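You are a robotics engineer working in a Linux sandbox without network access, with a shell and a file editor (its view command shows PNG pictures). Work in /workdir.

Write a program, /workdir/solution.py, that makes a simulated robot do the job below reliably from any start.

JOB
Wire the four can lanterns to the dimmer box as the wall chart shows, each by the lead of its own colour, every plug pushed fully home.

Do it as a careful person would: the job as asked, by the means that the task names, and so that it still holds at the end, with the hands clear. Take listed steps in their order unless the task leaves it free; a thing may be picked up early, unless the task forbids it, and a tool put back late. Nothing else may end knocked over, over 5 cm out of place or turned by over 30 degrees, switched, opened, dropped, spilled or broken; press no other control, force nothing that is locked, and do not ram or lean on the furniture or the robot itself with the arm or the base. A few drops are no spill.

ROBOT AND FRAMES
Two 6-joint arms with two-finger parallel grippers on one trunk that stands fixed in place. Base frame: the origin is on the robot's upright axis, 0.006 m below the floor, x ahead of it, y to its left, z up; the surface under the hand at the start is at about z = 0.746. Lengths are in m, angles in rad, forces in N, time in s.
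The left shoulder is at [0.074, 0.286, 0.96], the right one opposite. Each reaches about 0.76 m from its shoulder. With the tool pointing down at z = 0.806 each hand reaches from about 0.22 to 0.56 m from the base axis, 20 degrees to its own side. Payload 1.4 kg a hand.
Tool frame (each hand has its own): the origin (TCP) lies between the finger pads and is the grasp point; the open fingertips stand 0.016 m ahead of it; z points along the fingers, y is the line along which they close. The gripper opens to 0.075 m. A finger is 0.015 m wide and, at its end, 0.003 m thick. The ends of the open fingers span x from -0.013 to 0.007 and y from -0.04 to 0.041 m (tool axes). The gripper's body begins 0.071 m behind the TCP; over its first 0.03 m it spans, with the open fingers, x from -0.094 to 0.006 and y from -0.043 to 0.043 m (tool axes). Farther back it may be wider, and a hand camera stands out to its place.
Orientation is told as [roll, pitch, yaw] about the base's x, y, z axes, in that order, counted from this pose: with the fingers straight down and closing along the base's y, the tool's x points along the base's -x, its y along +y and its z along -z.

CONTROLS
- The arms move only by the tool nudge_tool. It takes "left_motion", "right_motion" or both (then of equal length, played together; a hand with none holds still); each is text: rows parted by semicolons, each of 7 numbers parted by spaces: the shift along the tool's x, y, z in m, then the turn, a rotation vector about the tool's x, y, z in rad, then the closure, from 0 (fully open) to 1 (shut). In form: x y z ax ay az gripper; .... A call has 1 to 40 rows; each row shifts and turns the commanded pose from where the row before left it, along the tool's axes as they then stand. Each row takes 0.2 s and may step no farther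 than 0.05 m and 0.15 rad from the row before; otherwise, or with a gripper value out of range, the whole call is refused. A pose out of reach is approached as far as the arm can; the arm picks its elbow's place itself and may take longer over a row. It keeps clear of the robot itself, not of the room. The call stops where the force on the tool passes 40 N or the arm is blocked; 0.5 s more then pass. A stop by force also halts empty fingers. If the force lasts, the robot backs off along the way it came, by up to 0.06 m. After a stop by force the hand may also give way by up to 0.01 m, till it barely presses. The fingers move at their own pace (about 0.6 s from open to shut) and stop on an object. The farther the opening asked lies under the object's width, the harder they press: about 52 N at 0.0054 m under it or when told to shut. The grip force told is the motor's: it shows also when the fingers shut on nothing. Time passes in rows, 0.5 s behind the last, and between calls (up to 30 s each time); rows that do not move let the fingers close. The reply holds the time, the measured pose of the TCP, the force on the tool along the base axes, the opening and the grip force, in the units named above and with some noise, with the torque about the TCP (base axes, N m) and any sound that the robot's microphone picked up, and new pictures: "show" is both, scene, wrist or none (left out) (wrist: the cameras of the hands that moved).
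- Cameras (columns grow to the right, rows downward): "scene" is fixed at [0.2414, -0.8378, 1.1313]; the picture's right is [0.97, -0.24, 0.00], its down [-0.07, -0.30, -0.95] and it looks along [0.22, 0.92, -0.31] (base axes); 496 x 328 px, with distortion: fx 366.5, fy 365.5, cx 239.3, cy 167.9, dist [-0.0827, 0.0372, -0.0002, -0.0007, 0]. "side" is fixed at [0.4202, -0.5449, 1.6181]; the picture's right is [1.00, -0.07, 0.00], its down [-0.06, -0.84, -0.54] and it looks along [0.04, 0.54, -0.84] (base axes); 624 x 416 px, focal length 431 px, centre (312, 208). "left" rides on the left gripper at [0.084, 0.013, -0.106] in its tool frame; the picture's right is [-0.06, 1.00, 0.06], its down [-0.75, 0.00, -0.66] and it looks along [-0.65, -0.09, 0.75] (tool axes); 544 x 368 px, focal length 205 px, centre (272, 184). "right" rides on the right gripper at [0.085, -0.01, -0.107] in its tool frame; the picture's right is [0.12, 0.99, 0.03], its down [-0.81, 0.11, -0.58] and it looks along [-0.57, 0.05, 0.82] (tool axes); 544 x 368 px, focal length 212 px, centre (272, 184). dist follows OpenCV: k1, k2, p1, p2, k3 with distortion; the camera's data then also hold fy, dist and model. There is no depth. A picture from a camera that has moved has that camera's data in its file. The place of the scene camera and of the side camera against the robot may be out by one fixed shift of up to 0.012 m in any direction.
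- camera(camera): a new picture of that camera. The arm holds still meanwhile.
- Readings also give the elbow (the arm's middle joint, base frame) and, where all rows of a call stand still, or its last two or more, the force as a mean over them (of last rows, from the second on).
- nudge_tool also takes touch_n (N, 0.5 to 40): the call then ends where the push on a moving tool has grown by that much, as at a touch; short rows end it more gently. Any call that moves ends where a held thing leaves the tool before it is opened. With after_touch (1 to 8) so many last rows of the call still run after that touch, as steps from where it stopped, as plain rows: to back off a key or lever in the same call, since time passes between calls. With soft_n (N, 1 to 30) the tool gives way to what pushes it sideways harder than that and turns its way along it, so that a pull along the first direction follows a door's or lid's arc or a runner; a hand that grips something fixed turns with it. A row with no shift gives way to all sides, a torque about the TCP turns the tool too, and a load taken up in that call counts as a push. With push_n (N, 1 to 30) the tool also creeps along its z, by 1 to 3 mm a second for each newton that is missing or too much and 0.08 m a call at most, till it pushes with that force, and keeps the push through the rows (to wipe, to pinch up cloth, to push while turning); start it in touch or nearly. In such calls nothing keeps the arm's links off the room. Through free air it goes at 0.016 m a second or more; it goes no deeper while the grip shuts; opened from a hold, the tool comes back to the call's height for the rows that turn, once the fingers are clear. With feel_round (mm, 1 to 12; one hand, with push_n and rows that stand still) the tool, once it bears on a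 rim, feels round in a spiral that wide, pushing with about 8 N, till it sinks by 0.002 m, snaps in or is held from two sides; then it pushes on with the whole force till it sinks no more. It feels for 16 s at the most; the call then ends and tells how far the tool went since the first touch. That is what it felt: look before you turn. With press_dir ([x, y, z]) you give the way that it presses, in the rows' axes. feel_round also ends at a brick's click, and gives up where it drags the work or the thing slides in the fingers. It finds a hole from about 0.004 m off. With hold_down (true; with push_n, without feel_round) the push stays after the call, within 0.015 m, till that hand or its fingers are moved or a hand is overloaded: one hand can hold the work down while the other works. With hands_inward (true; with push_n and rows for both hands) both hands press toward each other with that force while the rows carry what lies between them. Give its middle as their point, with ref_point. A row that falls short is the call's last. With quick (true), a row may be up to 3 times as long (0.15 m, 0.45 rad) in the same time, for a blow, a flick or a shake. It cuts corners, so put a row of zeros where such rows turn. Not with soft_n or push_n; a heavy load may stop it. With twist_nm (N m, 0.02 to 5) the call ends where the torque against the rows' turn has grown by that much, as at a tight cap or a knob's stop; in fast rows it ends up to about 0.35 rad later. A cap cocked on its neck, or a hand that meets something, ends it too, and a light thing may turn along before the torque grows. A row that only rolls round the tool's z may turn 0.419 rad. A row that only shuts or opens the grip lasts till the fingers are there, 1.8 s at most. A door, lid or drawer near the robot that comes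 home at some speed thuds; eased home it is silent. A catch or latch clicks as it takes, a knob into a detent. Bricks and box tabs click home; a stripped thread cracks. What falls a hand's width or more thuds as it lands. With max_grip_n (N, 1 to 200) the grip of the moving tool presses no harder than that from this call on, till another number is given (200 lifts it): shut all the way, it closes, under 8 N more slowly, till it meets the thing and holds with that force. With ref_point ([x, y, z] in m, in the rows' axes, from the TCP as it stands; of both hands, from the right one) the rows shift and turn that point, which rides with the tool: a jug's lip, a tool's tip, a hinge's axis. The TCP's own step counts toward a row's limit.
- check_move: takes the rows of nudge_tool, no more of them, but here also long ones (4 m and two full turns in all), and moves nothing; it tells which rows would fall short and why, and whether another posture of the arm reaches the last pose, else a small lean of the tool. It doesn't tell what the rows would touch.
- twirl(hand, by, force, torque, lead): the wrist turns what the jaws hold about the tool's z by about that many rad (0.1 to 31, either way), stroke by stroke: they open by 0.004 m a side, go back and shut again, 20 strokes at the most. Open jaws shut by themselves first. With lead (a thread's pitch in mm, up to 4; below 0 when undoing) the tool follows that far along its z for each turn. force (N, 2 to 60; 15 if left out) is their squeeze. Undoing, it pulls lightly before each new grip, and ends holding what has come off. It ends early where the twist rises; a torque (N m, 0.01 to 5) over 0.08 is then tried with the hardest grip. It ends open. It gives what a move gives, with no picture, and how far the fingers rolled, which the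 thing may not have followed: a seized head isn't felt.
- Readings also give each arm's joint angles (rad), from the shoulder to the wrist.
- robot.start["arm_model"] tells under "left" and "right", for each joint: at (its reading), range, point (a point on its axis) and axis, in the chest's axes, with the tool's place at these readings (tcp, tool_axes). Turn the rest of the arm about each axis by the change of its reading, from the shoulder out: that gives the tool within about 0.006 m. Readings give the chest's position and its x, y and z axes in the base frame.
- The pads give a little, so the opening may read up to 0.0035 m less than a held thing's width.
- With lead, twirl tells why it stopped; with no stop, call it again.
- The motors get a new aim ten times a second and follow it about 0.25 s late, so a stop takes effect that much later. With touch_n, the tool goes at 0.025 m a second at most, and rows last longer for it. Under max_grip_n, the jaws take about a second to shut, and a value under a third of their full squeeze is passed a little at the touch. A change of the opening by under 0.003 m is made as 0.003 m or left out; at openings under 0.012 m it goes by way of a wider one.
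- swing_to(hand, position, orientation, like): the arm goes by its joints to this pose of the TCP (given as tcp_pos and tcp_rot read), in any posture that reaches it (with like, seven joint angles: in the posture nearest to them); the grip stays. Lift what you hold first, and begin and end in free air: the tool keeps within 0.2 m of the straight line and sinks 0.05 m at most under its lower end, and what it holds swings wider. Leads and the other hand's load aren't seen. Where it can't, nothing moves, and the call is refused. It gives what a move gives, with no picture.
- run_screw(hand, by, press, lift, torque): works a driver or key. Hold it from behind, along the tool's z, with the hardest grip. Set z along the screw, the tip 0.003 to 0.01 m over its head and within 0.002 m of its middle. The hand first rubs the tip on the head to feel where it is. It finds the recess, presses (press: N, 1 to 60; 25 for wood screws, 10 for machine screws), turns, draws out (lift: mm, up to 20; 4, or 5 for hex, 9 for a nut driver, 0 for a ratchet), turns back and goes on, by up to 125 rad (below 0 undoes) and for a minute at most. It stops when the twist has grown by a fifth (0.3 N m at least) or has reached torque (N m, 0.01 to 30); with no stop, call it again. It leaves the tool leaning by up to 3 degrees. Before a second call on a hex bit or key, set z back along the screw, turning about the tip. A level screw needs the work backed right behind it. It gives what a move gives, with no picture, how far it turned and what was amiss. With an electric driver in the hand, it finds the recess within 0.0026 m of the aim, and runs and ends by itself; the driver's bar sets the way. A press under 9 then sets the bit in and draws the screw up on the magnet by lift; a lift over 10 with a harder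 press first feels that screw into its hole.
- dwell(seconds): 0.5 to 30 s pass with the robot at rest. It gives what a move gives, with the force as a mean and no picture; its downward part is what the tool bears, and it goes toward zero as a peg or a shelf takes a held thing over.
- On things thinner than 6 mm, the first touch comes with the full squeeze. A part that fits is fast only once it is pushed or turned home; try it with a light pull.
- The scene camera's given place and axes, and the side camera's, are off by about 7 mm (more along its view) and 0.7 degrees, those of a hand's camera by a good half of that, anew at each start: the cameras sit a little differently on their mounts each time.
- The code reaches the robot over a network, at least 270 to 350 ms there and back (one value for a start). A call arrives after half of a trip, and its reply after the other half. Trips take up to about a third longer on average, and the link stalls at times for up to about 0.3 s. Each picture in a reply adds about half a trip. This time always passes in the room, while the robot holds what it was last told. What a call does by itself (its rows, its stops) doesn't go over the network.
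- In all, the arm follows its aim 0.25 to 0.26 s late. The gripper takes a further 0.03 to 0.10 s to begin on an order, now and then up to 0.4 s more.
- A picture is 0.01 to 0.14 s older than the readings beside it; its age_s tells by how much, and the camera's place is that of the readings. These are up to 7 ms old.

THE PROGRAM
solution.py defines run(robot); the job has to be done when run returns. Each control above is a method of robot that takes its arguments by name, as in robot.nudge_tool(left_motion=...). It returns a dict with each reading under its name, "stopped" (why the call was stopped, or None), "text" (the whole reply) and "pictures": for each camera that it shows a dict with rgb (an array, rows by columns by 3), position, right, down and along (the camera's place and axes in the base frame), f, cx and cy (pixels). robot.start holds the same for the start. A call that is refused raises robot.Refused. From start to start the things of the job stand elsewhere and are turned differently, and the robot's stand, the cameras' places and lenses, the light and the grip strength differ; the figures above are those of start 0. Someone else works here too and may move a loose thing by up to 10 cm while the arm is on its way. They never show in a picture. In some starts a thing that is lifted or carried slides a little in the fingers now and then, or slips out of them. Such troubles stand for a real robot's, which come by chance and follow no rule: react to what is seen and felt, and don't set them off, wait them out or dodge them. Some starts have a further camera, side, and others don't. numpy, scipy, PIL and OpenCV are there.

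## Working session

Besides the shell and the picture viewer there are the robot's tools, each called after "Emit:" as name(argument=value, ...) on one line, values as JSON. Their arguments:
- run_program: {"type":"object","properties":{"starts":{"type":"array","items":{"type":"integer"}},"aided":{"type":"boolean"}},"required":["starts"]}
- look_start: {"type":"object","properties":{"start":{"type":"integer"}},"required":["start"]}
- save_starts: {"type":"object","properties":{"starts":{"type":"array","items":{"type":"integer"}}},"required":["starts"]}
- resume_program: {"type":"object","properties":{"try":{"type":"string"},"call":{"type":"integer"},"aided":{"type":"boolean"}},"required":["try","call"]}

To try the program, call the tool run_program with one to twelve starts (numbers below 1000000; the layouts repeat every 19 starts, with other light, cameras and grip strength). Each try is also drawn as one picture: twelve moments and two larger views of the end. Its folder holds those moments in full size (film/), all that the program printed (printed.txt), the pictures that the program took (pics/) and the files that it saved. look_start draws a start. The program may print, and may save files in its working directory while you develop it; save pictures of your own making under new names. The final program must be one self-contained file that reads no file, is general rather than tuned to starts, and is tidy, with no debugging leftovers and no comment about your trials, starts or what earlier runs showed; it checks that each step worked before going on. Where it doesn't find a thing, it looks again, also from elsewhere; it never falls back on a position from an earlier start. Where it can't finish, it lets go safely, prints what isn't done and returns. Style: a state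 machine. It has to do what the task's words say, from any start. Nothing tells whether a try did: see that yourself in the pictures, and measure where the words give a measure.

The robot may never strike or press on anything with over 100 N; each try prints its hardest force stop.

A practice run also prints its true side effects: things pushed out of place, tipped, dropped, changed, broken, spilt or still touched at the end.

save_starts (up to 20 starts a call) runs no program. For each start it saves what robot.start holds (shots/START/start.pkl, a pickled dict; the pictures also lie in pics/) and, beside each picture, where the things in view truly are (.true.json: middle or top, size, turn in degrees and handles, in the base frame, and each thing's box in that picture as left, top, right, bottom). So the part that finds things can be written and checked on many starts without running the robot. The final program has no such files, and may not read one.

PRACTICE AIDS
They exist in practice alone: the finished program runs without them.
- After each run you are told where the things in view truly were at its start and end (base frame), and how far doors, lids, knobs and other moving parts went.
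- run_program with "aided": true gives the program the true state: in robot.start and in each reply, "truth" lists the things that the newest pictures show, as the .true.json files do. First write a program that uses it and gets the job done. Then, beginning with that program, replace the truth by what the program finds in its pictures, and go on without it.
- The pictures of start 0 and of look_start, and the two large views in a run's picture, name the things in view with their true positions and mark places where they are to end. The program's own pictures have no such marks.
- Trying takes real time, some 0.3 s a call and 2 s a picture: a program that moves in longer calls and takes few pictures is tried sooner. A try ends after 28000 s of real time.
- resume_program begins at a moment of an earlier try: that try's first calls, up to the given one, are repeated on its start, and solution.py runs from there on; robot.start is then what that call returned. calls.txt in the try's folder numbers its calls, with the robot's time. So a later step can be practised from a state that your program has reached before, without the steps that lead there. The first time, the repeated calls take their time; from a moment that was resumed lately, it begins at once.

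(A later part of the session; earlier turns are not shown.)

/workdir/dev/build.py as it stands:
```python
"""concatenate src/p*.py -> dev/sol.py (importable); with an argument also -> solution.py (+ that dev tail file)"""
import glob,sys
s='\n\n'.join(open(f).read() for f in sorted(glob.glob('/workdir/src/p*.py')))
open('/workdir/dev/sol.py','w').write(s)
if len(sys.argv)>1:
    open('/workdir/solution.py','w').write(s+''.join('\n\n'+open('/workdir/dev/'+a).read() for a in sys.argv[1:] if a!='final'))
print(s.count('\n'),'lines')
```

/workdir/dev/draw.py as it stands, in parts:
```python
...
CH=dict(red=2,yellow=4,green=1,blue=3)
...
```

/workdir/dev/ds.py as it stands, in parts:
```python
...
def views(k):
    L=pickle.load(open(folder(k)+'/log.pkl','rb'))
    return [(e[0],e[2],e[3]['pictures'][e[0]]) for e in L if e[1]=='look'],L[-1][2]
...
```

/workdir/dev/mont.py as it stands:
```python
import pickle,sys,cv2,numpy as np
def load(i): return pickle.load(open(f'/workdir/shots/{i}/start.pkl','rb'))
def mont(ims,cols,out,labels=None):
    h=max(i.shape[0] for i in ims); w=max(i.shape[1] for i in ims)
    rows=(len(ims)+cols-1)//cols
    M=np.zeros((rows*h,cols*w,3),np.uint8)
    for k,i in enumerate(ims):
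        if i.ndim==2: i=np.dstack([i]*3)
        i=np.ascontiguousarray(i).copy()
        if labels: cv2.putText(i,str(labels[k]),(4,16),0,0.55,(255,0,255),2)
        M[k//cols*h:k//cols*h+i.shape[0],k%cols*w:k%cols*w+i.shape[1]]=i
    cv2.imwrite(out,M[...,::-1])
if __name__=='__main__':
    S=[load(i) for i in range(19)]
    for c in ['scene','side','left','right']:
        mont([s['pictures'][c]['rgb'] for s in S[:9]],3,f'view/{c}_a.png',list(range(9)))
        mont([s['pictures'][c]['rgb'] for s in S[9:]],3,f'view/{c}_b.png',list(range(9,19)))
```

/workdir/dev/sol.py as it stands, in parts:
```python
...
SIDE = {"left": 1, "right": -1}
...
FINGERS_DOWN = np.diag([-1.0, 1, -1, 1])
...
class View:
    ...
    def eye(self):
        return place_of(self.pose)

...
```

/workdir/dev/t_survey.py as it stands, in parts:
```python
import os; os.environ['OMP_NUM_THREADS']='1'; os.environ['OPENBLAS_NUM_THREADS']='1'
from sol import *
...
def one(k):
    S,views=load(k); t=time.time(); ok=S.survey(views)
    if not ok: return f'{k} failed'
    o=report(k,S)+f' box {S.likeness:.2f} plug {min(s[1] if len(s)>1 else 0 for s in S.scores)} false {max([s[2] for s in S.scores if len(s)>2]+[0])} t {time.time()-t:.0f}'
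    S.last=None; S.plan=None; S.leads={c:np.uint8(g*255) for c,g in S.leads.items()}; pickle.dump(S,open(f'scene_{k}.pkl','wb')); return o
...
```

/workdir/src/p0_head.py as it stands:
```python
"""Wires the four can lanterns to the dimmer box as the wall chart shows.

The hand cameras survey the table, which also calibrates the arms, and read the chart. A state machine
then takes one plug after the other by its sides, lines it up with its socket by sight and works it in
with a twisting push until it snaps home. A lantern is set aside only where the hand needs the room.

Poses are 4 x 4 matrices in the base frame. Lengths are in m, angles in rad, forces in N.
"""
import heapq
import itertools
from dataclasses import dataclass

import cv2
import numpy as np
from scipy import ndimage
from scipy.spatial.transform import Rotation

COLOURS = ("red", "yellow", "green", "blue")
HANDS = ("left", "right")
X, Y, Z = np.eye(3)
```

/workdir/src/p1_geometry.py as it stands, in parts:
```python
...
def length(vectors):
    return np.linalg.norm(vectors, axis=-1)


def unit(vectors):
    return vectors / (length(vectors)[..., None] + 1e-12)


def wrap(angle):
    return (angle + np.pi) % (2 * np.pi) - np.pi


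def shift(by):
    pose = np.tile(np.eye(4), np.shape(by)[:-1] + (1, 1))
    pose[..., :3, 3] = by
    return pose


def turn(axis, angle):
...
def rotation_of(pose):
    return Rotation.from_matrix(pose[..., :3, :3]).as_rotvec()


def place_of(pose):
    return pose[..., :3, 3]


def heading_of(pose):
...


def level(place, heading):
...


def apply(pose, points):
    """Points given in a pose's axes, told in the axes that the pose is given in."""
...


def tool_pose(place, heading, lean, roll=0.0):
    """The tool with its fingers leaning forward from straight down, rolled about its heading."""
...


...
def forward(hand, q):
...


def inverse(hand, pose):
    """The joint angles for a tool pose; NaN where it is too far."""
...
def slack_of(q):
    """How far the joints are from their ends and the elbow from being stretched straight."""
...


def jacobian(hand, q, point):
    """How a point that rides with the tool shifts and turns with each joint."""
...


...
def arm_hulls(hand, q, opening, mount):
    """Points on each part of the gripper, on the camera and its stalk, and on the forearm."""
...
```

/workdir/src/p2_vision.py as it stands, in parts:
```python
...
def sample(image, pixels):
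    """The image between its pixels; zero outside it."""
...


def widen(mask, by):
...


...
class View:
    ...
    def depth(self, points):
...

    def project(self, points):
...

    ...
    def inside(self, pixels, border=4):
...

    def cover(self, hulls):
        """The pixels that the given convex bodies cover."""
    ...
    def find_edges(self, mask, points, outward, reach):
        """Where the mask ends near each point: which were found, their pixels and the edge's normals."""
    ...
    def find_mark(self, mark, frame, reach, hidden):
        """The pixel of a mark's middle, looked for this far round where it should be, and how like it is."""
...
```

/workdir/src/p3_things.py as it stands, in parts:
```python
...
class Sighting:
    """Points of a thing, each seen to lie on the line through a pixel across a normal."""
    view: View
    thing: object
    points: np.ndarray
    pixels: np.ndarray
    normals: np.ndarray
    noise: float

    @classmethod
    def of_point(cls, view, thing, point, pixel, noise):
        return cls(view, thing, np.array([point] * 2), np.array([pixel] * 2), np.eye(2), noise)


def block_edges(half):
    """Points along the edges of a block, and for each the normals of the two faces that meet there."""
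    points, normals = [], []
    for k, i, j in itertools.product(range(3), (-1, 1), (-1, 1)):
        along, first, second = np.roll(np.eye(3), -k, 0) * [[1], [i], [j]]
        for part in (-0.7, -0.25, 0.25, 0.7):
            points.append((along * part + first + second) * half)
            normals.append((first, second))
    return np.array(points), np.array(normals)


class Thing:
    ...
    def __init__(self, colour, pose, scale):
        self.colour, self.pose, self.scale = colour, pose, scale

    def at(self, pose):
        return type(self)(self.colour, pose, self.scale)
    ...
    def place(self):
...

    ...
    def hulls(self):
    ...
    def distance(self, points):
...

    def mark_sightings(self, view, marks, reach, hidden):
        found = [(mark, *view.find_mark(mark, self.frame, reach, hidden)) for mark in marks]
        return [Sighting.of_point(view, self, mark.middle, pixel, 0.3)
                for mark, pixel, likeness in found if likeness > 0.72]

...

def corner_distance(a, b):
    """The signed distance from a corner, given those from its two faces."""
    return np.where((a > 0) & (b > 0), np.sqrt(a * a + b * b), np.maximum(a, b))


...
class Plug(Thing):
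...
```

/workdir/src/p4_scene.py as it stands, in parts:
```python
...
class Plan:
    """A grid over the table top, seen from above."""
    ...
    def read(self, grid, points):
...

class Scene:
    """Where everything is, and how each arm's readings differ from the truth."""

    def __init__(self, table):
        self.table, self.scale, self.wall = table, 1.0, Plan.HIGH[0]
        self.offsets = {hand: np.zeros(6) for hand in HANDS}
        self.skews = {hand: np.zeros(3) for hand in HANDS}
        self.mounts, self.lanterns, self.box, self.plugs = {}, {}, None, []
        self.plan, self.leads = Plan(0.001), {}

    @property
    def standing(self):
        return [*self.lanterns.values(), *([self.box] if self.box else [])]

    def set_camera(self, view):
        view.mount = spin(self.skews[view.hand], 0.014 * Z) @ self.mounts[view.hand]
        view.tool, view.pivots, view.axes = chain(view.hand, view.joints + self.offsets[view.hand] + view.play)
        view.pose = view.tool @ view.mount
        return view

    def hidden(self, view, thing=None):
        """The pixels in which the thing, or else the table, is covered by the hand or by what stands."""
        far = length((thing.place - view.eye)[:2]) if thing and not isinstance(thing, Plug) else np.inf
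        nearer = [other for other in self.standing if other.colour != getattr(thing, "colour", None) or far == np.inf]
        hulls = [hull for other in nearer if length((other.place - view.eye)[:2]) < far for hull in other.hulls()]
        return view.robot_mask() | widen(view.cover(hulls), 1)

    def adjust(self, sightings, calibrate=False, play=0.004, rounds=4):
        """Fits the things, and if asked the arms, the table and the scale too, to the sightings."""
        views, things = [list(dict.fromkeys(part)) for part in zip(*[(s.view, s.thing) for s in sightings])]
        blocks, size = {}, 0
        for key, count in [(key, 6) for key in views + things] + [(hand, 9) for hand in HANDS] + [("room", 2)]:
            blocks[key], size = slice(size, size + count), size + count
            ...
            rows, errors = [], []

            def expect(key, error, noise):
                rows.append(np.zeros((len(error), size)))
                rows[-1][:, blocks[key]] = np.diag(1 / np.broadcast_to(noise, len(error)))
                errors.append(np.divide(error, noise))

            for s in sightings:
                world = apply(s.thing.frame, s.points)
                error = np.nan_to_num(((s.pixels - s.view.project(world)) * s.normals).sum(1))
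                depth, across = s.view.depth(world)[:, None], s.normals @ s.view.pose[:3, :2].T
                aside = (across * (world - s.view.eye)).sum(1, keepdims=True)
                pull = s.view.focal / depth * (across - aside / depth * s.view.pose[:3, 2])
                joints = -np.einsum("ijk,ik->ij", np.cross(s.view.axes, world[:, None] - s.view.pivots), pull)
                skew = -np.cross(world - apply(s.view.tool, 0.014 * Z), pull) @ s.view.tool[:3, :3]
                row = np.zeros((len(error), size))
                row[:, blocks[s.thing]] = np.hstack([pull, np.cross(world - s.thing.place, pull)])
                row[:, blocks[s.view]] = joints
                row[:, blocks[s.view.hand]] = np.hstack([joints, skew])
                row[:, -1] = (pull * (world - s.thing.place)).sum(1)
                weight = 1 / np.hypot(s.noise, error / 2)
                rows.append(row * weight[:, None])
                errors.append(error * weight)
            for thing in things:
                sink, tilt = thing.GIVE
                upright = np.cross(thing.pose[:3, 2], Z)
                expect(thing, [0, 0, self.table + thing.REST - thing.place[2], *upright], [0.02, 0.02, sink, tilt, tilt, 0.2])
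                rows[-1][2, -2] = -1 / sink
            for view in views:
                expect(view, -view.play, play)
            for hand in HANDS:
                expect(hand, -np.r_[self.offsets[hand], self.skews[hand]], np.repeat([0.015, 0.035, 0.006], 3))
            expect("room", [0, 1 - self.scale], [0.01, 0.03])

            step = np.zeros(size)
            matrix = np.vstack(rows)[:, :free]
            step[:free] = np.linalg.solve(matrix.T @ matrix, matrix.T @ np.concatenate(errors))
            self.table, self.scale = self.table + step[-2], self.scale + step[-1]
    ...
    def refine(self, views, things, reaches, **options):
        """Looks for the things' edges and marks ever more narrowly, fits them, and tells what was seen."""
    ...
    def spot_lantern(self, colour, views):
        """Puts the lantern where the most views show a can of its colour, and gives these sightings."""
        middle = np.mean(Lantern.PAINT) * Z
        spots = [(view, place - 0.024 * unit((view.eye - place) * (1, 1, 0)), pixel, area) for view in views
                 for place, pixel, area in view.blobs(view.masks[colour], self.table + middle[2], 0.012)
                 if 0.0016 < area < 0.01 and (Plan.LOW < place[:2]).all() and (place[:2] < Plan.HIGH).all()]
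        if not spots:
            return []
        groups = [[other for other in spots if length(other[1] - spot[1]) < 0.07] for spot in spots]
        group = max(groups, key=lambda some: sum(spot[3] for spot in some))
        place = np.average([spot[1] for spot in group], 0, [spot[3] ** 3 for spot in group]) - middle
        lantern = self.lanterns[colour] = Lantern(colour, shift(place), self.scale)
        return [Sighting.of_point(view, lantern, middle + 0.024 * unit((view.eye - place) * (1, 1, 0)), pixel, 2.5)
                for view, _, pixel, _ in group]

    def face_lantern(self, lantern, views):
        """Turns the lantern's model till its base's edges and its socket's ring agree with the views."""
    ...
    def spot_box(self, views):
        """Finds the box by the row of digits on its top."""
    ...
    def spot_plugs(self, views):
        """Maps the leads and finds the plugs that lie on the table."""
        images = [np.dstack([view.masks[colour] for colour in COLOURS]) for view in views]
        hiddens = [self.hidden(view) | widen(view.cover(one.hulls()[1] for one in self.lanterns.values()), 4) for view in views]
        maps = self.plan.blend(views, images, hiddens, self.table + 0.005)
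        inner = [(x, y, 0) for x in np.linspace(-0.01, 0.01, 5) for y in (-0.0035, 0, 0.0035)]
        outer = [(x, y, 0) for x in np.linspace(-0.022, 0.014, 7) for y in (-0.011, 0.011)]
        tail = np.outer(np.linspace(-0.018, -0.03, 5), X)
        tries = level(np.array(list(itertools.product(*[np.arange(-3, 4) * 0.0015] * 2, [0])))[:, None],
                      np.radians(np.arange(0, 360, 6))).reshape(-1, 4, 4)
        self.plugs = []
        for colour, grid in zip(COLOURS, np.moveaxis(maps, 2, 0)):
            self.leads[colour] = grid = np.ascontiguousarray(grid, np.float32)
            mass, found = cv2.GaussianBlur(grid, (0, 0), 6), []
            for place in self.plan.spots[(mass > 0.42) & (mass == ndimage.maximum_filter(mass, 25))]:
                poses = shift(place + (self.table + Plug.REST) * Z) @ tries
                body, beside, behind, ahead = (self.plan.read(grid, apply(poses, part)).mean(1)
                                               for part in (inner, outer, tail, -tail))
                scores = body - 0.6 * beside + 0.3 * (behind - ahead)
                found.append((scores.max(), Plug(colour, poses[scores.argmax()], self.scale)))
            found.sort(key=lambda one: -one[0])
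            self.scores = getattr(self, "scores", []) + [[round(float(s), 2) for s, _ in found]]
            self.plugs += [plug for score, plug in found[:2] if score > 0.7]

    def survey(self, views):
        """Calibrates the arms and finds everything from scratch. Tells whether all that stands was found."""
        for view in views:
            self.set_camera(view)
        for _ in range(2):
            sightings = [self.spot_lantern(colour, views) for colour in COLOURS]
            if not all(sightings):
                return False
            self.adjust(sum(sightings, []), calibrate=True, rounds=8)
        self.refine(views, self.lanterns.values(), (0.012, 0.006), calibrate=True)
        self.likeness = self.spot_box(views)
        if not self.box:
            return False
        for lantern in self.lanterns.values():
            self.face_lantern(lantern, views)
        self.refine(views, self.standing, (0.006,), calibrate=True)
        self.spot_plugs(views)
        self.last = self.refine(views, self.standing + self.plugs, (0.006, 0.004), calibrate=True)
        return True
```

```bash
cd /workdir && python3 - <<'EOF'
s=open('src/p0_head.py').read()
s=s.replace('''import heapq
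import itertools
from dataclasses import dataclass
''','''import itertools
from collections import Counter, namedtuple
from dataclasses import dataclass, replace
from enum import Enum, auto
''')
s+='''

class Setback(Exception):
    """A step did not work. The state machine frees the hands, looks again and plans anew."""
'''
open('src/p0_head.py','w').write(s)

s=open('src/p3_things.py').read()
s=s.replace('''    noise: float

    @classmethod
    def of_point(cls, view, thing, point, pixel, noise):
        return cls(view, thing, np.array([point] * 2), np.array([pixel] * 2), np.eye(2), noise)
''','''    noise: float
    missed: int = 0  # how many more should have been seen

    @classmethod
    def of_points(cls, view, thing, points, pixels, noise, missed=0):
        return cls(view, thing, np.repeat(np.reshape(points, (-1, 3)), 2, 0),
                   np.repeat(np.reshape(pixels, (-1, 2)), 2, 0), np.tile(np.eye(2), (len(points), 1)), noise, 2 * missed)

    def errors(self):
        seen = self.view.project(apply(self.thing.frame, self.points))
        return np.nan_to_num(((self.pixels - seen) * self.normals).sum(1))


def agreement(sightings, thing):
    """How many of the thing's points were seen where its model has them, and how many were looked for."""
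    own = [s for s in sightings if s.thing is thing]
    return sum((abs(s.errors()) < 1.8).sum() for s in own), sum(len(s.points) + s.missed for s in own)
''')
s=s.replace('''        self.colour, self.pose, self.scale = colour, pose, scale
''','''        self.colour, self.pose, self.scale = colour, pose, scale
        self.known = None  # its pose as earlier pictures had it
''')
a=s.index('    def mark_sightings'); b=s.index('def corner_distance')
s=s[:a]+'''    def doubt(self, table):
        """The shift and turn to where it would be expected without pictures, and how sure each of them is."""
        known, (slide, swing) = (self.pose, (0.02, 0.2)) if self.known is None else (self.known, (0.004, 0.04))
        sink, tilt = self.GIVE
        return ([*(place_of(known) - self.place)[:2], table + self.REST - self.place[2],
                 *np.cross(self.pose[:3, 2], Z)[:2], wrap(heading_of(known) - self.heading)],
                [slide, slide, sink, tilt, tilt, swing])

    def mark_sightings(self, view, marks, reach, hidden):
        points, pixels, missed = [], [], 0
        covered = widen(hidden, 4)
        for mark in marks:
            pixel, likeness = view.find_mark(mark, self.frame, reach, hidden)
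            middle, normal = apply(self.frame, mark.middle), self.pose[:3, :3] @ np.cross(mark.across, mark.up)
            if likeness > 0.72:
                points.append(mark.middle)
                pixels.append(pixel)
            elif unit(view.eye - middle) @ normal > max(0.45, 1.6 * length(view.eye - middle)):
                missed += view.inside(view.project(middle), 20) and sample(covered, view.project(middle[None]))[0] == 0
        return [Sighting.of_points(view, self, points, pixels, 0.3, missed)]

    def edge_sightings(self, view, points, outward, reach, hidden):
        world = apply(self.frame, points)
        sought = view.inside(view.project(world)) & (sample(hidden, view.project(world)) < 0.5)
        if not sought.any():
            return []
        mask = cv2.morphologyEx(view.masks[self.colour].astype(np.uint8), cv2.MORPH_CLOSE, np.ones((3, 3)))
        span = np.clip(reach * view.focal / view.depth(world).mean(), 3, 30)
        found, pixels, normals = view.find_edges(mask, world, outward @ self.pose[:3, :3].T, span)
        sought &= ~found | (sample(hidden, pixels + 2 * normals) < 0.5)
        found &= sought
        return [Sighting(view, self, points[found], pixels[found], normals[found], 0.6, (sought & ~found).sum())]


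'''+s[b:]
open('src/p3_things.py','w').write(s)

s=open('src/p4_scene.py').read()
s=s.replace('''class Scene:
''','''Socket = namedtuple("Socket", "colour on_box")
SOCKETS = [Socket(colour, on_box) for colour in COLOURS for on_box in (False, True)]


class Scene:
''')
s=s.replace('''        self.table, self.scale, self.wall = table, 1.0, Plan.HIGH[0]
''','''        self.table, self.scale, self.chart, self.seated = table, 1.0, {}, set()
''')
s=s.replace('''    def set_camera(self, view):''','''    @property
    def pending(self):
        return [socket for socket in SOCKETS if socket not in self.seated]

    def holder(self, socket):
        return self.box if socket.on_box else self.lanterns[socket.colour]

    def socket_pose(self, socket):
        return self.holder(socket).socket(self.chart[socket.colour])

    def plug_in(self, socket):
        """The plug as it sits in this socket when it is home."""
        return Plug(socket.colour, self.socket_pose(socket) @ shift((Plug.PIN - Plug.TIP) * self.scale * X), self.scale)

    def set_camera(self, view):''')
s=s.replace('''                world = apply(s.thing.frame, s.points)
                error = np.nan_to_num(((s.pixels - s.view.project(world)) * s.normals).sum(1))
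''','''                world, error = apply(s.thing.frame, s.points), s.errors()
''')
a=s.index('                sink, tilt = thing.GIVE'); b=s.index('            for view in views:\n                expect')
s=s[:a]+'''                expect(thing, *thing.doubt(self.table))
                rows[-1][2, -2] = -1 / thing.GIVE[0]
'''+s[b:]
s=s.replace("Sighting.of_point(view, lantern, middle + 0.024 * unit((view.eye - place) * (1, 1, 0)), pixel, 2.5)","Sighting.of_points(view, lantern, [middle + 0.024 * unit((view.eye - place) * (1, 1, 0))], [pixel], 2.5)")
s=s.replace('''        hiddens = [self.hidden(view) | widen(view.cover(one.hulls()[1] for one in self.lanterns.values()), 4) for view in views]
''','''        coloured = [one.hulls()[-1] for one in (*self.lanterns.values(), *map(self.plug_in, self.seated))]
        hiddens = [self.hidden(view) | widen(view.cover(coloured), 4) for view in views]
''')
s=s.replace('''            self.scores = getattr(self, "scores", []) + [[round(float(s), 2) for s, _ in found]]
            self.plugs += [plug for score, plug in found[:2] if score > 0.7]
''','''            loose = sum(socket.colour == colour for socket in self.pending)
            self.plugs += [plug for score, plug in found[:loose] if score > 0.7]
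''')
s=s.replace("self.likeness = self.spot_box","self.spot_box").replace("self.last = self.refine","self.refine").replace("self.scale)\n        return best\n","self.scale)\n")
s+='''
    def update(self, views):
        """Follows what stands on the table in new views. Gives the things that had to be found anew."""
        for thing in self.standing:
            thing.known = thing.pose
        moved = self.misplaced(views)
        for view in views if moved else ():
            view.play[:] = 0
            self.set_camera(view)
        for thing in moved:
            thing.pose = thing.known
            if thing is self.box:
                self.spot_box(views)
            elif self.spot_lantern(thing.colour, views):
                lantern = self.lanterns[thing.colour]
                lantern.pose = level(lantern.place, thing.heading)
                self.refine(views, [lantern], (0.012, 0.006))
                self.face_lantern(lantern, views)
        self.sure = not (moved and self.misplaced(views))
        return moved

    def misplaced(self, views):
        sightings = self.refine(views, self.standing, (0.01, 0.004))
        counts = {thing: agreement(sightings, thing) for thing in self.standing}
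        return [thing for thing, (seen, sought) in counts.items() if sought >= 6 and seen < 0.45 * sought]
'''
open('src/p4_scene.py','w').write(s)
EOF
cat > src/p5_arm.py <<'EOF'
# ---------------------------------------------------------------- the arms

STIFFNESS = np.array([80, 80, 80, 13, 10, 10.0])  # N m a rad
FRICTION = np.array([9, 17, 16, 17, 15, 12]) / 1000  # by how much each joint trails its aim
LEVERS = np.array([0.5, 0.4, 0.4, 0.25, 0.25, 0.25])  # about how far the hand moves for a rad of each joint
WIDEST = 0.075


def between(start, goal, stride):
    """Evenly spaced joint angles from after the start up to the goal."""
    return np.linspace(start, goal, 2 + int(length((goal - start) * LEVERS) / stride))[1:]


def yielding(hand, q, force, point):
    """By how much the aim must lie beyond the joints for a point in the tool's axes to press with a force."""
    return jacobian(hand, q, apply(forward(hand, q), point))[..., :3] @ force / STIFFNESS


class Arm:
    """Drives one arm by its true joint angles, allowing for its soft joints and their friction."""

    def __init__(self, robot, hand, scene):
        self.robot, self.hand, self.scene = robot, hand, scene
        self.closure, self.squeeze, self.weight, self.snapped = 0.0, 200, 0.0, False
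        self.take(robot.start)
        self.aim, self.lag = self.readings, np.zeros(6)

    def take(self, reply):
        pose = shift(reply[f"{self.hand}_tcp_pos"])
        pose[:3, :3] = Rotation.from_euler("xyz", reply[f"{self.hand}_tcp_rot"]).as_matrix()
        self.readings = inverse(self.hand, pose @ FINGERS_DOWN)
        self.opening = reply[f"{self.hand}_width"]
        self.force = np.array(reply[f"{self.hand}_wrist_force"])
        self.snapped |= "snap" in str(reply.get("heard"))

    @property
    def q(self):
        return self.readings + self.scene.offsets[self.hand]

    @property
    def tool(self):
        return forward(self.hand, self.q)

    def reset_aim(self):
        """Gives the arm an absolute aim, so that the rows after it start from a known pose."""
        pose = forward(self.hand, self.readings)
        angles = Rotation.from_matrix((pose @ FINGERS_DOWN)[:3, :3]).as_euler("xyz")
        try:
            reply = self.robot.swing_to(hand=self.hand, position=place_of(pose).tolist(), orientation=angles.tolist())
        except self.robot.Refused:
            return
        self.aim = self.readings
        self.take(reply)

    def drive(self, aims):
        """Leads the aim through these true joint angles, a row for each, and lets the arm come to rest."""
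        path = [self.aim]
        for aim in np.asarray(aims) - self.scene.offsets[self.hand]:
            step = np.linalg.inv(forward(self.hand, path[-1])) @ forward(self.hand, aim)
            rows = 1 + int(max(length(place_of(step)) / 0.046, length(rotation_of(step)) / 0.14))
            path.extend(np.linspace(path[-1], aim, rows + 1)[1:])
        poses = forward(self.hand, np.array(path + path[-1:]))
        steps = np.linalg.inv(poses[:-1]) @ poses[1:]
        rows = [" ".join(f"{value:.6f}" for value in (*place_of(step), *rotation_of(step), self.closure)) for step in steps]
        self.aim = path[-1]
        for first in range(0, len(rows), 40):
            motion = {f"{self.hand}_motion": ";".join(rows[first:first + 40])}
            reply = self.robot.nudge_tool(**motion, show="none", max_grip_n=self.squeeze)
            self.take(reply)
            if reply["stopped"] or "out of reach" in reply["text"]:
                self.aim, self.lag = self.readings, np.zeros(6)
                raise Setback(f"the {self.hand} arm stopped: {reply['stopped'] or 'it could not go that far'}")

    def follow(self, waypoints, stride=0.04):
        """Moves through the waypoints, slowing at the end."""
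        points = [self.q, *waypoints]
        path = np.vstack([self.q] + [between(a, b, stride) for a, b in itertools.pairwise(points)])
        if length((path[-1] - path[-2]) * LEVERS) > 0.008:
            path = np.vstack([path[:-1], path[-1] + np.outer((0.4, 0.1, 0), path[-2] - path[-1])])
        aims = []
        for before, q in itertools.pairwise(path):
            self.lag = np.where(abs(q - before) > 0.001, np.sign(q - before) * FRICTION * 0.8, self.lag)
            aims.append(q + self.lag + yielding(self.hand, q, self.weight * Z, np.zeros(3)))
        self.drive(aims)

    def solve(self, pose):
        q = inverse(self.hand, pose)
        if slack_of(q - self.scene.offsets[self.hand]).min() < 0.01:
            raise Setback(f"the {self.hand} arm does not reach that far")
        return q

    def settle(self, pose, tolerance, point=(0, 0, 0), stride=0.015):
        """Moves to a pose and corrects until a point in the tool's axes is within the tolerance."""
        goal = self.solve(pose)
        self.follow([goal], stride)
        for _ in range(4):
            if length(apply(pose, point) - apply(self.tool, point)) < tolerance:
                break
            error = goal - self.q
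            onward = np.sign(error) == np.sign(self.lag)
            lag = np.where(onward, self.lag + error, np.sign(error) * abs(self.lag + error) * 0.9)
            self.lag = np.where(abs(error) > 0.0008, lag, self.lag).clip(-0.05, 0.05)
            self.drive([goal + self.lag + yielding(self.hand, goal, self.weight * Z, np.zeros(3))])

    def set_fingers(self, opening, squeeze=200):
        self.closure, self.squeeze = 1 - opening / WIDEST, squeeze
        self.drive([self.aim + self.scene.offsets[self.hand]])
EOF
cat > src/p6_planner.py <<'EOF'
# ---------------------------------------------------------------- planning

PLUG_LEANS = (0.78, 0.7, 0.86)  # leans at which the gripper clears the cans and the camera clears the table
ROLLS = np.array([0, 0.25, -0.25, 0.5, -0.5, 0.75, -0.75])
APPROACH = ((-0.03, 0.05), (-0.016, 0.024), (-0.012, 0))  # the pin's tip ahead of and above the socket's mouth
TWIST = 0.15
HOVER = 0.055
RELEASE = 0.022


@dataclass
class Errand:
    """Taking a thing with a grip, the tool's pose in the thing's axes, and bringing it to a goal or a socket."""
    hand: str
    thing: Thing
    grip: np.ndarray
    opening: float
    cost: float
    goal: np.ndarray = None
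    socket: Socket = None
    roll: float = 0.0


def plug_grip(lean, heading=0.0, back=0.002):
    return tool_pose(-back * X, heading, lean) @ shift(-0.012 * Z)


def plug_before(socket, scale, ahead, above=0.0, roll=0.0):
    """The pose of a plug whose tip is so far ahead of and above a socket's mouth."""
    return shift(above * Z) @ socket @ turn("x", roll) @ shift((ahead - Plug.TIP * scale) * X)


def crowding(room, wanted):
    """A cost that grows as the room shrinks below what is wanted."""
    return np.clip(1 - room / wanted, 0, None) ** 2


class Planner:
    """Chooses what to do next and finds ways for the arms that touch nothing."""

    def __init__(self, scene):
        self.scene, self.failures = scene, Counter()

    def obstacles(self, without=None):
        things = self.scene.standing + self.scene.plugs + [self.scene.plug_in(one) for one in self.scene.seated]
        return [thing for thing in things if thing is not without]

    def slack(self, hand, q):
        return slack_of(q - self.scene.offsets[hand])

    def room(self, hand, q, opening, things, load=None, floor=-0.02):
        """How far the arm and its load keep from the things, a floor, the trunk and the other arm's rest."""
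        room = np.full(q.shape[:-1], -1.0)
        reached = self.slack(hand, q) > 0.035
        if reached.any():
            *hulls, forearm = arm_hulls(hand, q[reached], opening, self.scene.mounts[hand])
            if load is not None:
                hulls.append(apply(forward(hand, q[reached]), load))
            points = np.concatenate(hulls, 1)
            x, y, z = np.moveaxis(points, -1, 0)
            gaps = [x - 0.14, SIDE[hand] * y + 0.29, z - self.scene.table - floor]
            points = np.concatenate([points, forearm], 1)
            low, high = points.min((0, 1)) - 0.14, points.max((0, 1)) + 0.14
            gaps += [one.distance(points) for one in things if ((low < one.place) & (one.place < high))[:2].all()]
            room[reached] = np.min([gap.min(1) for gap in gaps], 0)
        return room

    def route(self, hand, start, goal, opening, things, load=None):
        """Waypoints to the goal: up or back from the start, across, and down or forward to the goal."""
        wanted = 0.016

        def rooms(a, b):
            return self.room(hand, np.vstack([a, between(a, b, 0.015)]), opening, things, load, floor=0.025)

        def ways_out(q):
            pose, here = forward(hand, q), self.room(hand, q[None], opening, things, load)[0]
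            backs = [0 * X] + [far * way for far in (0.04, 0.1, 0.17) for way in (unit(np.cross(Z, pose[:3, 1])), -X)]
            shifts = [back + up * Z for back in backs for up in (0, 0.025, 0.06, 0.11, 0.16, 0.22)]
            ends = inverse(hand, shift(shifts) @ pose)
            ends = ends[self.room(hand, ends, opening, things, load, floor=0.025) > wanted]
            return [end for end in ends if self.room(hand, between(q, end, 0.01), opening, things, load).min()
                    > min(here - 0.001, 0.008)]

        def cost(waypoints):
            path = np.array([start, *waypoints, goal])
            height = place_of(forward(hand, path))[:, 2].max()
            return length(np.diff(path, axis=0) * LEVERS).sum() + (load is not None) * 2 * height

        places = np.array(list(itertools.product((0.32, 0.42), np.arange(-0.3, 0.31, 0.15), (0.08, 0.24))))
        headings = np.arctan2(places[:, 1] - 0.3 * SIDE[hand], places[:, 0])
        vias = inverse(hand, tool_pose(places + self.scene.table * Z, headings, 0.6))
        vias = vias[self.room(hand, vias, opening, things, load) > wanted]
        outs, ins, clear = ways_out(start), ways_out(goal), {}
        routes = [*itertools.product(outs, ins), *itertools.product(outs[::3], vias, ins[::3])]
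        for waypoints in sorted(routes, key=cost):
            legs = {a.tobytes() + b.tobytes(): (a, b) for a, b in itertools.pairwise(waypoints)}
            for key, leg in legs.items():
                if key not in clear and all(clear.get(other, True) for other in legs):
                    clear[key] = rooms(*leg).min() > wanted - 0.002
            if all(clear.get(key) for key in legs):
                return [*waypoints, goal]
        raise Setback(f"there is no free way for the {hand} arm")

    def tangle(self, colour, poses, opening):
        """How much of other leads lies where the fingers close."""
        swept = apply(poses, [(x, y, 0) for x in np.arange(-0.012, 0.0121, 0.002)
                              for y in np.arange(-opening / 2 - 0.003, opening / 2 + 0.004, 0.002)])
        others = sum(grid for other, grid in self.scene.leads.items() if other != colour)
        return np.sort(self.scene.plan.read(others, swept), -1)[..., -8:].mean(-1)

    def grasps(self, plug, grips):
        """The ways in which a hand can take a plug from the table with one of these grips."""
        found = []
        for hand, opening in itertools.product(HANDS, (0.032, 0.021)):
            q = inverse(hand, shift(np.outer((0, 0.025, HOVER), Z))[:, None] @ plug.pose @ grips)
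            room = self.room(hand, q, opening, self.obstacles(plug), floor=-0.012).min(0)
            cost = (crowding(room, 0.008) + crowding(self.slack(hand, q).min(0), 0.2) * 0.3 + 0.1 * (opening < 0.03)
                    + 3 * self.tangle(plug.colour, plug.pose, opening) + self.failures[plug.colour, hand])
            found += [Errand(hand, plug, grips[i], opening, cost[i] + 0.03 * i) for i in np.flatnonzero(room > 0.002)]
        return found

    def entries(self, socket, hand, grip):
        """For each roll, the room and the joints' slack with which this grip brings a plug home."""
        scene, pose = self.scene, self.scene.socket_pose(socket)
        stops = [(*stop, 0) for stop in APPROACH] + [(Plug.PIN, 0, TWIST), (Plug.PIN, 0, -TWIST), (-0.01, 0.03, 0)]
        q = inverse(hand, np.array([plug_before(pose, scene.scale, ahead, above, ROLLS + twist) @ grip
                                    for ahead, above, twist in stops]))
        pushing = q[3:5] + yielding(hand, q[3:5], 14 * pose[:3, 0] - 6 * Z, apply(np.linalg.inv(grip), Plug.TIP * X))
        room = self.room(hand, q, RELEASE, self.obstacles()).min(0)
        return np.where(self.slack(hand, pushing).min(0) > 0.02, room, -1), self.slack(hand, q).min(0)

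    def entry(self, socket, hand, grip):
        """The cost of bringing a plug home with this grip, and the best roll for it."""
        room, slack = self.entries(socket, hand, grip)
        cost = np.where(room > 0.003, crowding(room, 0.012) + 0.5 * crowding(slack, 0.4) + 0.6 * ROLLS ** 2, np.inf)
        return cost.min() + self.failures[socket, hand], ROLLS[cost.argmin()]

    def pluggings(self, plug):
        """The errands that take this plug straight to one of its sockets."""
        grips, errands, entries = plug_grip(np.array(PLUG_LEANS)), [], {}
        for errand, socket in itertools.product(self.grasps(plug, grips), self.scene.pending):
            if socket.colour == plug.colour:
                key = socket, errand.hand, errand.grip.tobytes()
                cost, roll = entries[key] = entries.get(key) or self.entry(socket, errand.hand, errand.grip)
                cost += errand.cost + length(plug.place - place_of(self.scene.socket_pose(socket)))
                errands += [replace(errand, cost=cost, socket=socket, roll=roll)] * int(np.isfinite(cost))
        return errands

    def span(self, colour):
        return length(np.subtract(*[place_of(self.scene.socket_pose(Socket(colour, end))) for end in (False, True)]))

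    def crossed(self, errand):
        """Whether the lead's other plug would lie better for this socket."""
        other = Socket(errand.socket.colour, not errand.socket.on_box)
        across = place_of(self.scene.socket_pose(other) - self.scene.socket_pose(errand.socket))
        return any((plug.place - errand.thing.place) @ across < 0 for plug in self.scene.plugs if plug.colour == other.colour)

    def staging(self, plug):
        """The errand that lays a plug where a hand can take it for one of its sockets."""
        scene, grip = self.scene, plug_grip(PLUG_LEANS[0])
        places = list(itertools.product(np.arange(0.26, 0.5, 0.04), np.arange(-0.36, 0.37, 0.04), [scene.table + Plug.REST]))
        goals = level(np.array(places)[:, None], np.radians(np.arange(-90, 91, 22.5))).reshape(-1, 4, 4)
        ends = [one.place for one in self.obstacles(plug) if isinstance(one, Plug) and one.colour == plug.colour]
        outward = place_of(goals) - (ends[0] if ends else apply(plug.pose, -0.2 * X))
        costs = (length(place_of(goals) - plug.place) + 0.1 * abs(wrap(heading_of(goals) - plug.heading))
                 + 10 * (length(outward) - 0.36).clip(0) + 0.2 * (1 - (unit(outward) * goals[:, :3, 0]).sum(1))
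                 + 3 * self.tangle(plug.colour, goals, 0.06))
        onward = np.full(len(goals), np.inf)
        for hand in HANDS:
            entry = min(self.entry(socket, hand, grip)[0] for socket in scene.pending if socket.colour == plug.colour)
            q = inverse(hand, goals @ grip)
            room = self.room(hand, q, 0.032, self.obstacles(plug), floor=-1)
            cost = entry + crowding(room, 0.04) + crowding(self.slack(hand, q), 0.6)
            onward = np.minimum(onward, np.where(room > 0.008, cost, np.inf))
        best = np.argsort(costs + onward)[:np.isfinite(onward).sum()][:400]
        goals, costs, errands = goals[best], (costs + onward)[best], []
        grips = plug_grip(np.array([0.5, 0.2, 0.78, -0.1])[:, None], np.array([0, np.pi])).reshape(-1, 4, 4)
        for errand in self.grasps(plug, grips) if len(best) else ():
            q = inverse(errand.hand, shift(np.outer((0, HOVER), Z))[:, None] @ goals @ errand.grip)
            free = self.room(errand.hand, q, 0.032, self.obstacles(plug), floor=-1).min(0) > 0.01
            if free.any():
                errands.append(replace(errand, cost=errand.cost + costs[free.argmax()], goal=goals[free.argmax()]))
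        return min(errands, key=lambda one: one.cost, default=None)

    def next_errand(self):
        begun = {socket.colour for socket in self.scene.seated}
        errands = [replace(errand, cost=errand.cost + 1.5 * self.crossed(errand))
                   for plug in self.scene.plugs for errand in self.pluggings(plug)]
        if min((errand.cost for errand in errands), default=np.inf) > 1.5:
            errands += [replace(errand, cost=errand.cost + 1.2) for errand in map(self.staging, self.scene.plugs) if errand]
        return min(errands, default=None,
                   key=lambda one: one.cost + 2 * self.span(one.thing.colour) - 0.4 * (one.thing.colour in begun))
EOF
python3 dev/build.py; cd dev; sed -i "s/    o=report(k,S)+f.*/    o=report(k,S)+f' t {time.time()-t:.0f} '+str([t.colour for t in S.update(views[:4])])+str([agreement(S.refine(views[:4],S.standing,(.004,)),t) for t in S.standing]).replace('np.int64','')/" t_survey.py; python3 t_survey.py | cut -c1-3,70-
```

```text
1150 lines
0 t plugs 8 11.2 3 t 11 [][((61), (64)), ((56), (56)), ((72), (72)), ((62), (62)), ((64), (64))]
1 t-0.4] plugs 8 1.6 3 t 12 [][((29), (29)), ((63), (63)), ((58), (60)), ((43), (43)), ((68), (68))]
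2 t9] plugs 8 10.5 2 t 11 [][((52), (53)), ((77), (77)), ((69), (69)), ((69), (70)), ((46), (46))]
3 t 0.6] plugs 8 4.1 2 t 11 [][((61), (62)), ((104), (104)), ((65), (68)), ((48), (50)), ((64), (64))]
4 tlugs 8 6.5 3 t 11 [][((53), (53)), ((66), (66)), ((56), (56)), ((41), (42)), ((76), (76))]
5 t2] plugs 8 17.8 5 t 11 [][((69), (69)), ((49), (53)), ((69), (69)), ((68), (69)), ((92), (92))]
6 t0.2] plugs 8 3.8 2 t 11 [][((53), (53)), ((64), (64)), ((50), (50)), ((30), (30)), ((46), 46)]
7 t-0.6] plugs 8 2.3 3 t 11 [][((44), (44)), ((76), (76)), ((59), (60)), ((54), (57)), ((70), (70))]
8 t.2 -1.7] plugs 8 9.7 3 t 11 [][((60), (64)), ((68), (68)), ((52), (53)), ((44), (45)), ((48), 48)]
9 t 0.3] plugs 8 5.4 3 t 11 [][((69), (72)), ((63), (63)), ((55), (57)), ((57), (58)), ((80), (80))]
10 2] plugs 8 3.6 4 t 12 [][((42), (42)), ((70), (70)), ((59), (65)), ((86), (87)), ((94), 94)]
11 ] plugs 8 12.3 4 t 11 [][((64), (64)), ((69), (69)), ((55), (55)), ((45), (49)), ((96), 96)]
12 0.9 -2.3] plugs 8 14.7 4 t 11 [][((66), (66)), ((72), (72)), ((68), (70)), ((50), (50)), ((40), (40))]
13  -0.3] plugs 8 3.7 2 t 11 [][((74), (76)), ((78), (78)), ((50), (55)), ((39), (41)), ((60), (60))]
14   0.8] plugs 8 8.7 3 t 10 [][((51), (52)), ((78), (80)), ((61), (61)), ((44), (45)), ((42), (42))]
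15 .2 -0.4] plugs 8 5.4 2 t 10 [][((53), (54)), ((74), (74)), ((44), (46)), ((40), (43)), ((68), (68))]
16 1.7 -1.2] plugs 8 11.1 4 t 10 [][((54), (54)), ((79), (80)), ((63), (63)), ((51), (51)), ((62), (62))]
17 .6 -1.3] plugs 8 9.7 3 t 10 [][((46), (46)), ((70), (70)), ((68), (69)), ((37), (39)), ((46), (46))]
18 1 -0.8] plugs 8 6.1 4 t 11 [][((42), (42)), ((65), (67)), ((69), (69)), ((69), (71)), ((76), (76))]
```

```bash
cd /workdir/dev; cat > t_plan.py <<'EOF'
import os; os.environ['OMP_NUM_THREADS']='1'; os.environ['OPENBLAS_NUM_THREADS']='1'
from draw import *
import time,sys
def one(k):
    S=scene(k); S.chart=CH; P=Planner(S); o=f'{k:2d} '
    t=time.time()
    for s in SOCKETS:
        o+=s.colour[0]+'LB'[s.on_box]+':'+'/'.join('%.1f'%min(P.entry(s,h,plug_grip(l))[0] for l in PLUG_LEANS) for h in HANDS).replace('inf',' - ')+' '
    o+='| '
    for p in S.plugs:
        E=P.pluggings(p); c=min([e.cost for e in E],default=9)
        o+=p.colour[0]+'%.1f'%c
        if c>1.5:
            e=P.staging(p); o+='(%s)'%('%.1f'%e.cost if e else 'X')
        o+=' '
    return o+f't {time.time()-t:.0f}'
from multiprocessing import Pool
for o in Pool(2).imap(one,[int(a) for a in sys.argv[1:]] or range(19)): print(o,flush=True)
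EOF
python3 t_plan.py
```

```text
 0 rL:0.3/0.3 rB:0.3/0.3 yL:0.3/0.3 yB:0.4/0.3 gL: - /0.3 gB:0.3/0.3 bL: - /0.3 bB:0.3/0.3 | r0.4 r0.4 y0.5 y0.5 g0.6 g0.6 b9.0(0.7) b9.0(0.8) t 1
 1 rL: - / -  rB:0.3/0.3 yL:0.3/0.4 yB:0.3/0.3 gL: - /0.3 gB:0.3/0.4 bL: - /0.3 bB:0.3/0.3 | r9.0(0.6) r9.0(0.6) y2.7(X) y9.0(0.6) g0.7 g0.7 b0.5 b9.0(0.6) t 2
 2 rL:0.3/ -  rB:0.4/0.6 yL:0.3/0.3 yB:0.3/0.4 gL: - / -  gB:0.6/0.7 bL:0.3/0.3 bB:0.3/0.5 | r0.8 r0.5 y0.5 y0.7 g9.0(1.3) g0.8 b0.6 b9.0(0.7) t 1
 3 rL:0.4/0.8 rB:0.4/0.4 yL:0.4/0.4 yB:0.5/0.4 gL: - /0.4 gB:0.4/0.4 bL: - /0.4 bB:0.4/0.4 | r9.0(X) r0.7 y0.9 y0.7 g9.0(X) g0.8 b2.4(2.4) b1.3 t 1
 4 rL:0.3/0.7 rB:0.3/0.3 yL: - / -  yB:0.3/0.3 gL: - /0.3 gB:0.3/0.3 bL: - /0.3 bB:0.3/0.3 | r0.7 r9.0(0.6) y0.7 y9.0(X) g0.7 g9.0(0.6) b9.0(0.5) b9.0(0.8) t 1
 5 rL: - / -  rB:0.3/0.3 yL:0.3/0.3 yB:0.3/0.3 gL: - / -  gB:0.3/0.3 bL: - /0.3 bB:0.3/0.3 | r0.7 r0.5 y0.8 y0.5 g0.6 g0.6 b9.0(0.7) b9.0(0.9) t 1
 6 rL:0.2/ -  rB: - /0.7 yL:0.2/0.4 yB: - / -  gL: - /0.3 gB:1.1/0.3 bL: - /0.2 bB: - / -  | r1.0 r9.0(0.7) y9.0(0.6) y1.1 g0.6 g9.0(0.9) b0.9 b9.0(0.7) t 2
 7 rL: - / -  rB:0.4/0.4 yL:0.4/0.5 yB:0.4/0.4 gL: - / -  gB:0.4/0.4 bL: - /0.4 bB:0.4/0.4 | r0.8 r2.6(2.9) y9.0(2.9) y0.6 g0.7 g0.8 b0.6 b0.6 t 1
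 8 rL:0.5/0.5 rB:0.9/0.4 yL:0.4/0.5 yB: - /0.4 gL: - /0.4 gB:0.8/0.4 bL: - /0.4 bB:0.9/0.4 | r0.9 r9.0(0.9) y9.0(3.2) y0.7 g1.0 g0.7 b9.0(1.0) b0.7 t 1
 9 rL:0.3/0.3 rB:0.3/0.3 yL:0.7/0.7 yB:0.3/0.3 gL:0.4/0.3 gB:0.3/0.3 bL: - /0.3 bB:0.3/0.3 | r0.6 r0.8 y0.6 y9.0(0.6) g9.0(0.6) g0.5 b9.0(0.6) b0.7 t 1
10 rL: - / -  rB:0.2/0.2 yL:0.2/0.6 yB:0.2/0.2 gL: - / -  gB:0.2/0.2 bL: - /0.2 bB:0.2/0.2 | r0.5 r9.0(0.5) y9.0(0.5) y9.0(0.6) g1.4 g0.6 b0.7 b0.4 t 1
11 rL:0.3/ -  rB:0.3/0.3 yL: - / -  yB:0.3/0.3 gL:0.3/0.3 gB:0.3/0.3 bL: - /0.3 bB:0.3/0.3 | r0.8 r0.5 y9.0(2.2) y9.0(0.5) g0.6 g0.6 b0.5 b0.8 t 1
12 rL:0.4/ -  rB:0.6/0.2 yL:0.2/0.2 yB: - / -  gL: - /0.2 gB:0.4/0.2 bL: - /0.4 bB: - /0.3 | r0.6 r0.5 y9.0(0.6) y0.4 g9.0(0.8) g0.6 b9.0(0.7) b9.0(0.5) t 1
13 rL:0.2/0.4 rB:0.2/0.2 yL:0.2/0.2 yB:0.2/0.2 gL:0.2/0.2 gB:0.3/0.3 bL: - /0.2 bB:0.2/0.2 | r9.0(0.5) r9.0(0.6) y0.8 y0.4 g9.0(0.5) g0.5 b2.1(2.0) b0.5 t 2
14 rL:0.2/0.2 rB:0.5/0.2 yL:0.3/0.3 yB: - /0.3 gL:0.5/0.2 gB:0.5/0.2 bL: - /0.2 bB:0.6/0.2 | r1.0 r3.8(3.3) y0.5 y0.4 g0.6 g0.7 b0.6 b0.6 t 1
15 rL:0.3/0.5 rB:0.3/0.3 yL:0.3/0.4 yB:0.3/0.3 gL:0.5/0.3 gB:0.3/0.3 bL: - /0.5 bB:0.3/0.3 | r0.7 r0.6 y0.5 y0.5 g9.0(X) g9.0(0.5) b0.7 b9.0(0.9) t 1
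16 rL:0.2/ -  rB:0.2/0.2 yL:0.2/0.4 yB:0.5/0.5 gL:0.2/0.2 gB:0.2/0.2 bL: - /0.2 bB:0.2/0.2 | r9.0(0.6) r0.5 y0.7 y9.0(0.7) g0.7 g0.4 b9.0(X) b9.0(0.6) t 1
17 rL:0.4/ -  rB:0.5/0.4 yL:0.4/0.4 yB: - / -  gL:0.4/0.4 gB:0.5/0.4 bL: - / -  bB:0.7/0.4 | r0.7 r0.6 y0.9 y0.5 g0.6 g0.7 b9.0(1.0) b9.0(X) t 1
18 rL: - / -  rB:0.4/0.4 yL:0.4/0.4 yB:0.4/0.4 gL: - / -  gB:0.4/0.4 bL: - /0.4 bB:0.4/0.4 | r0.8 r0.5 y9.0(1.1) y9.0(X) g0.7 g0.7 b0.5 b9.0(0.6) t 1
```

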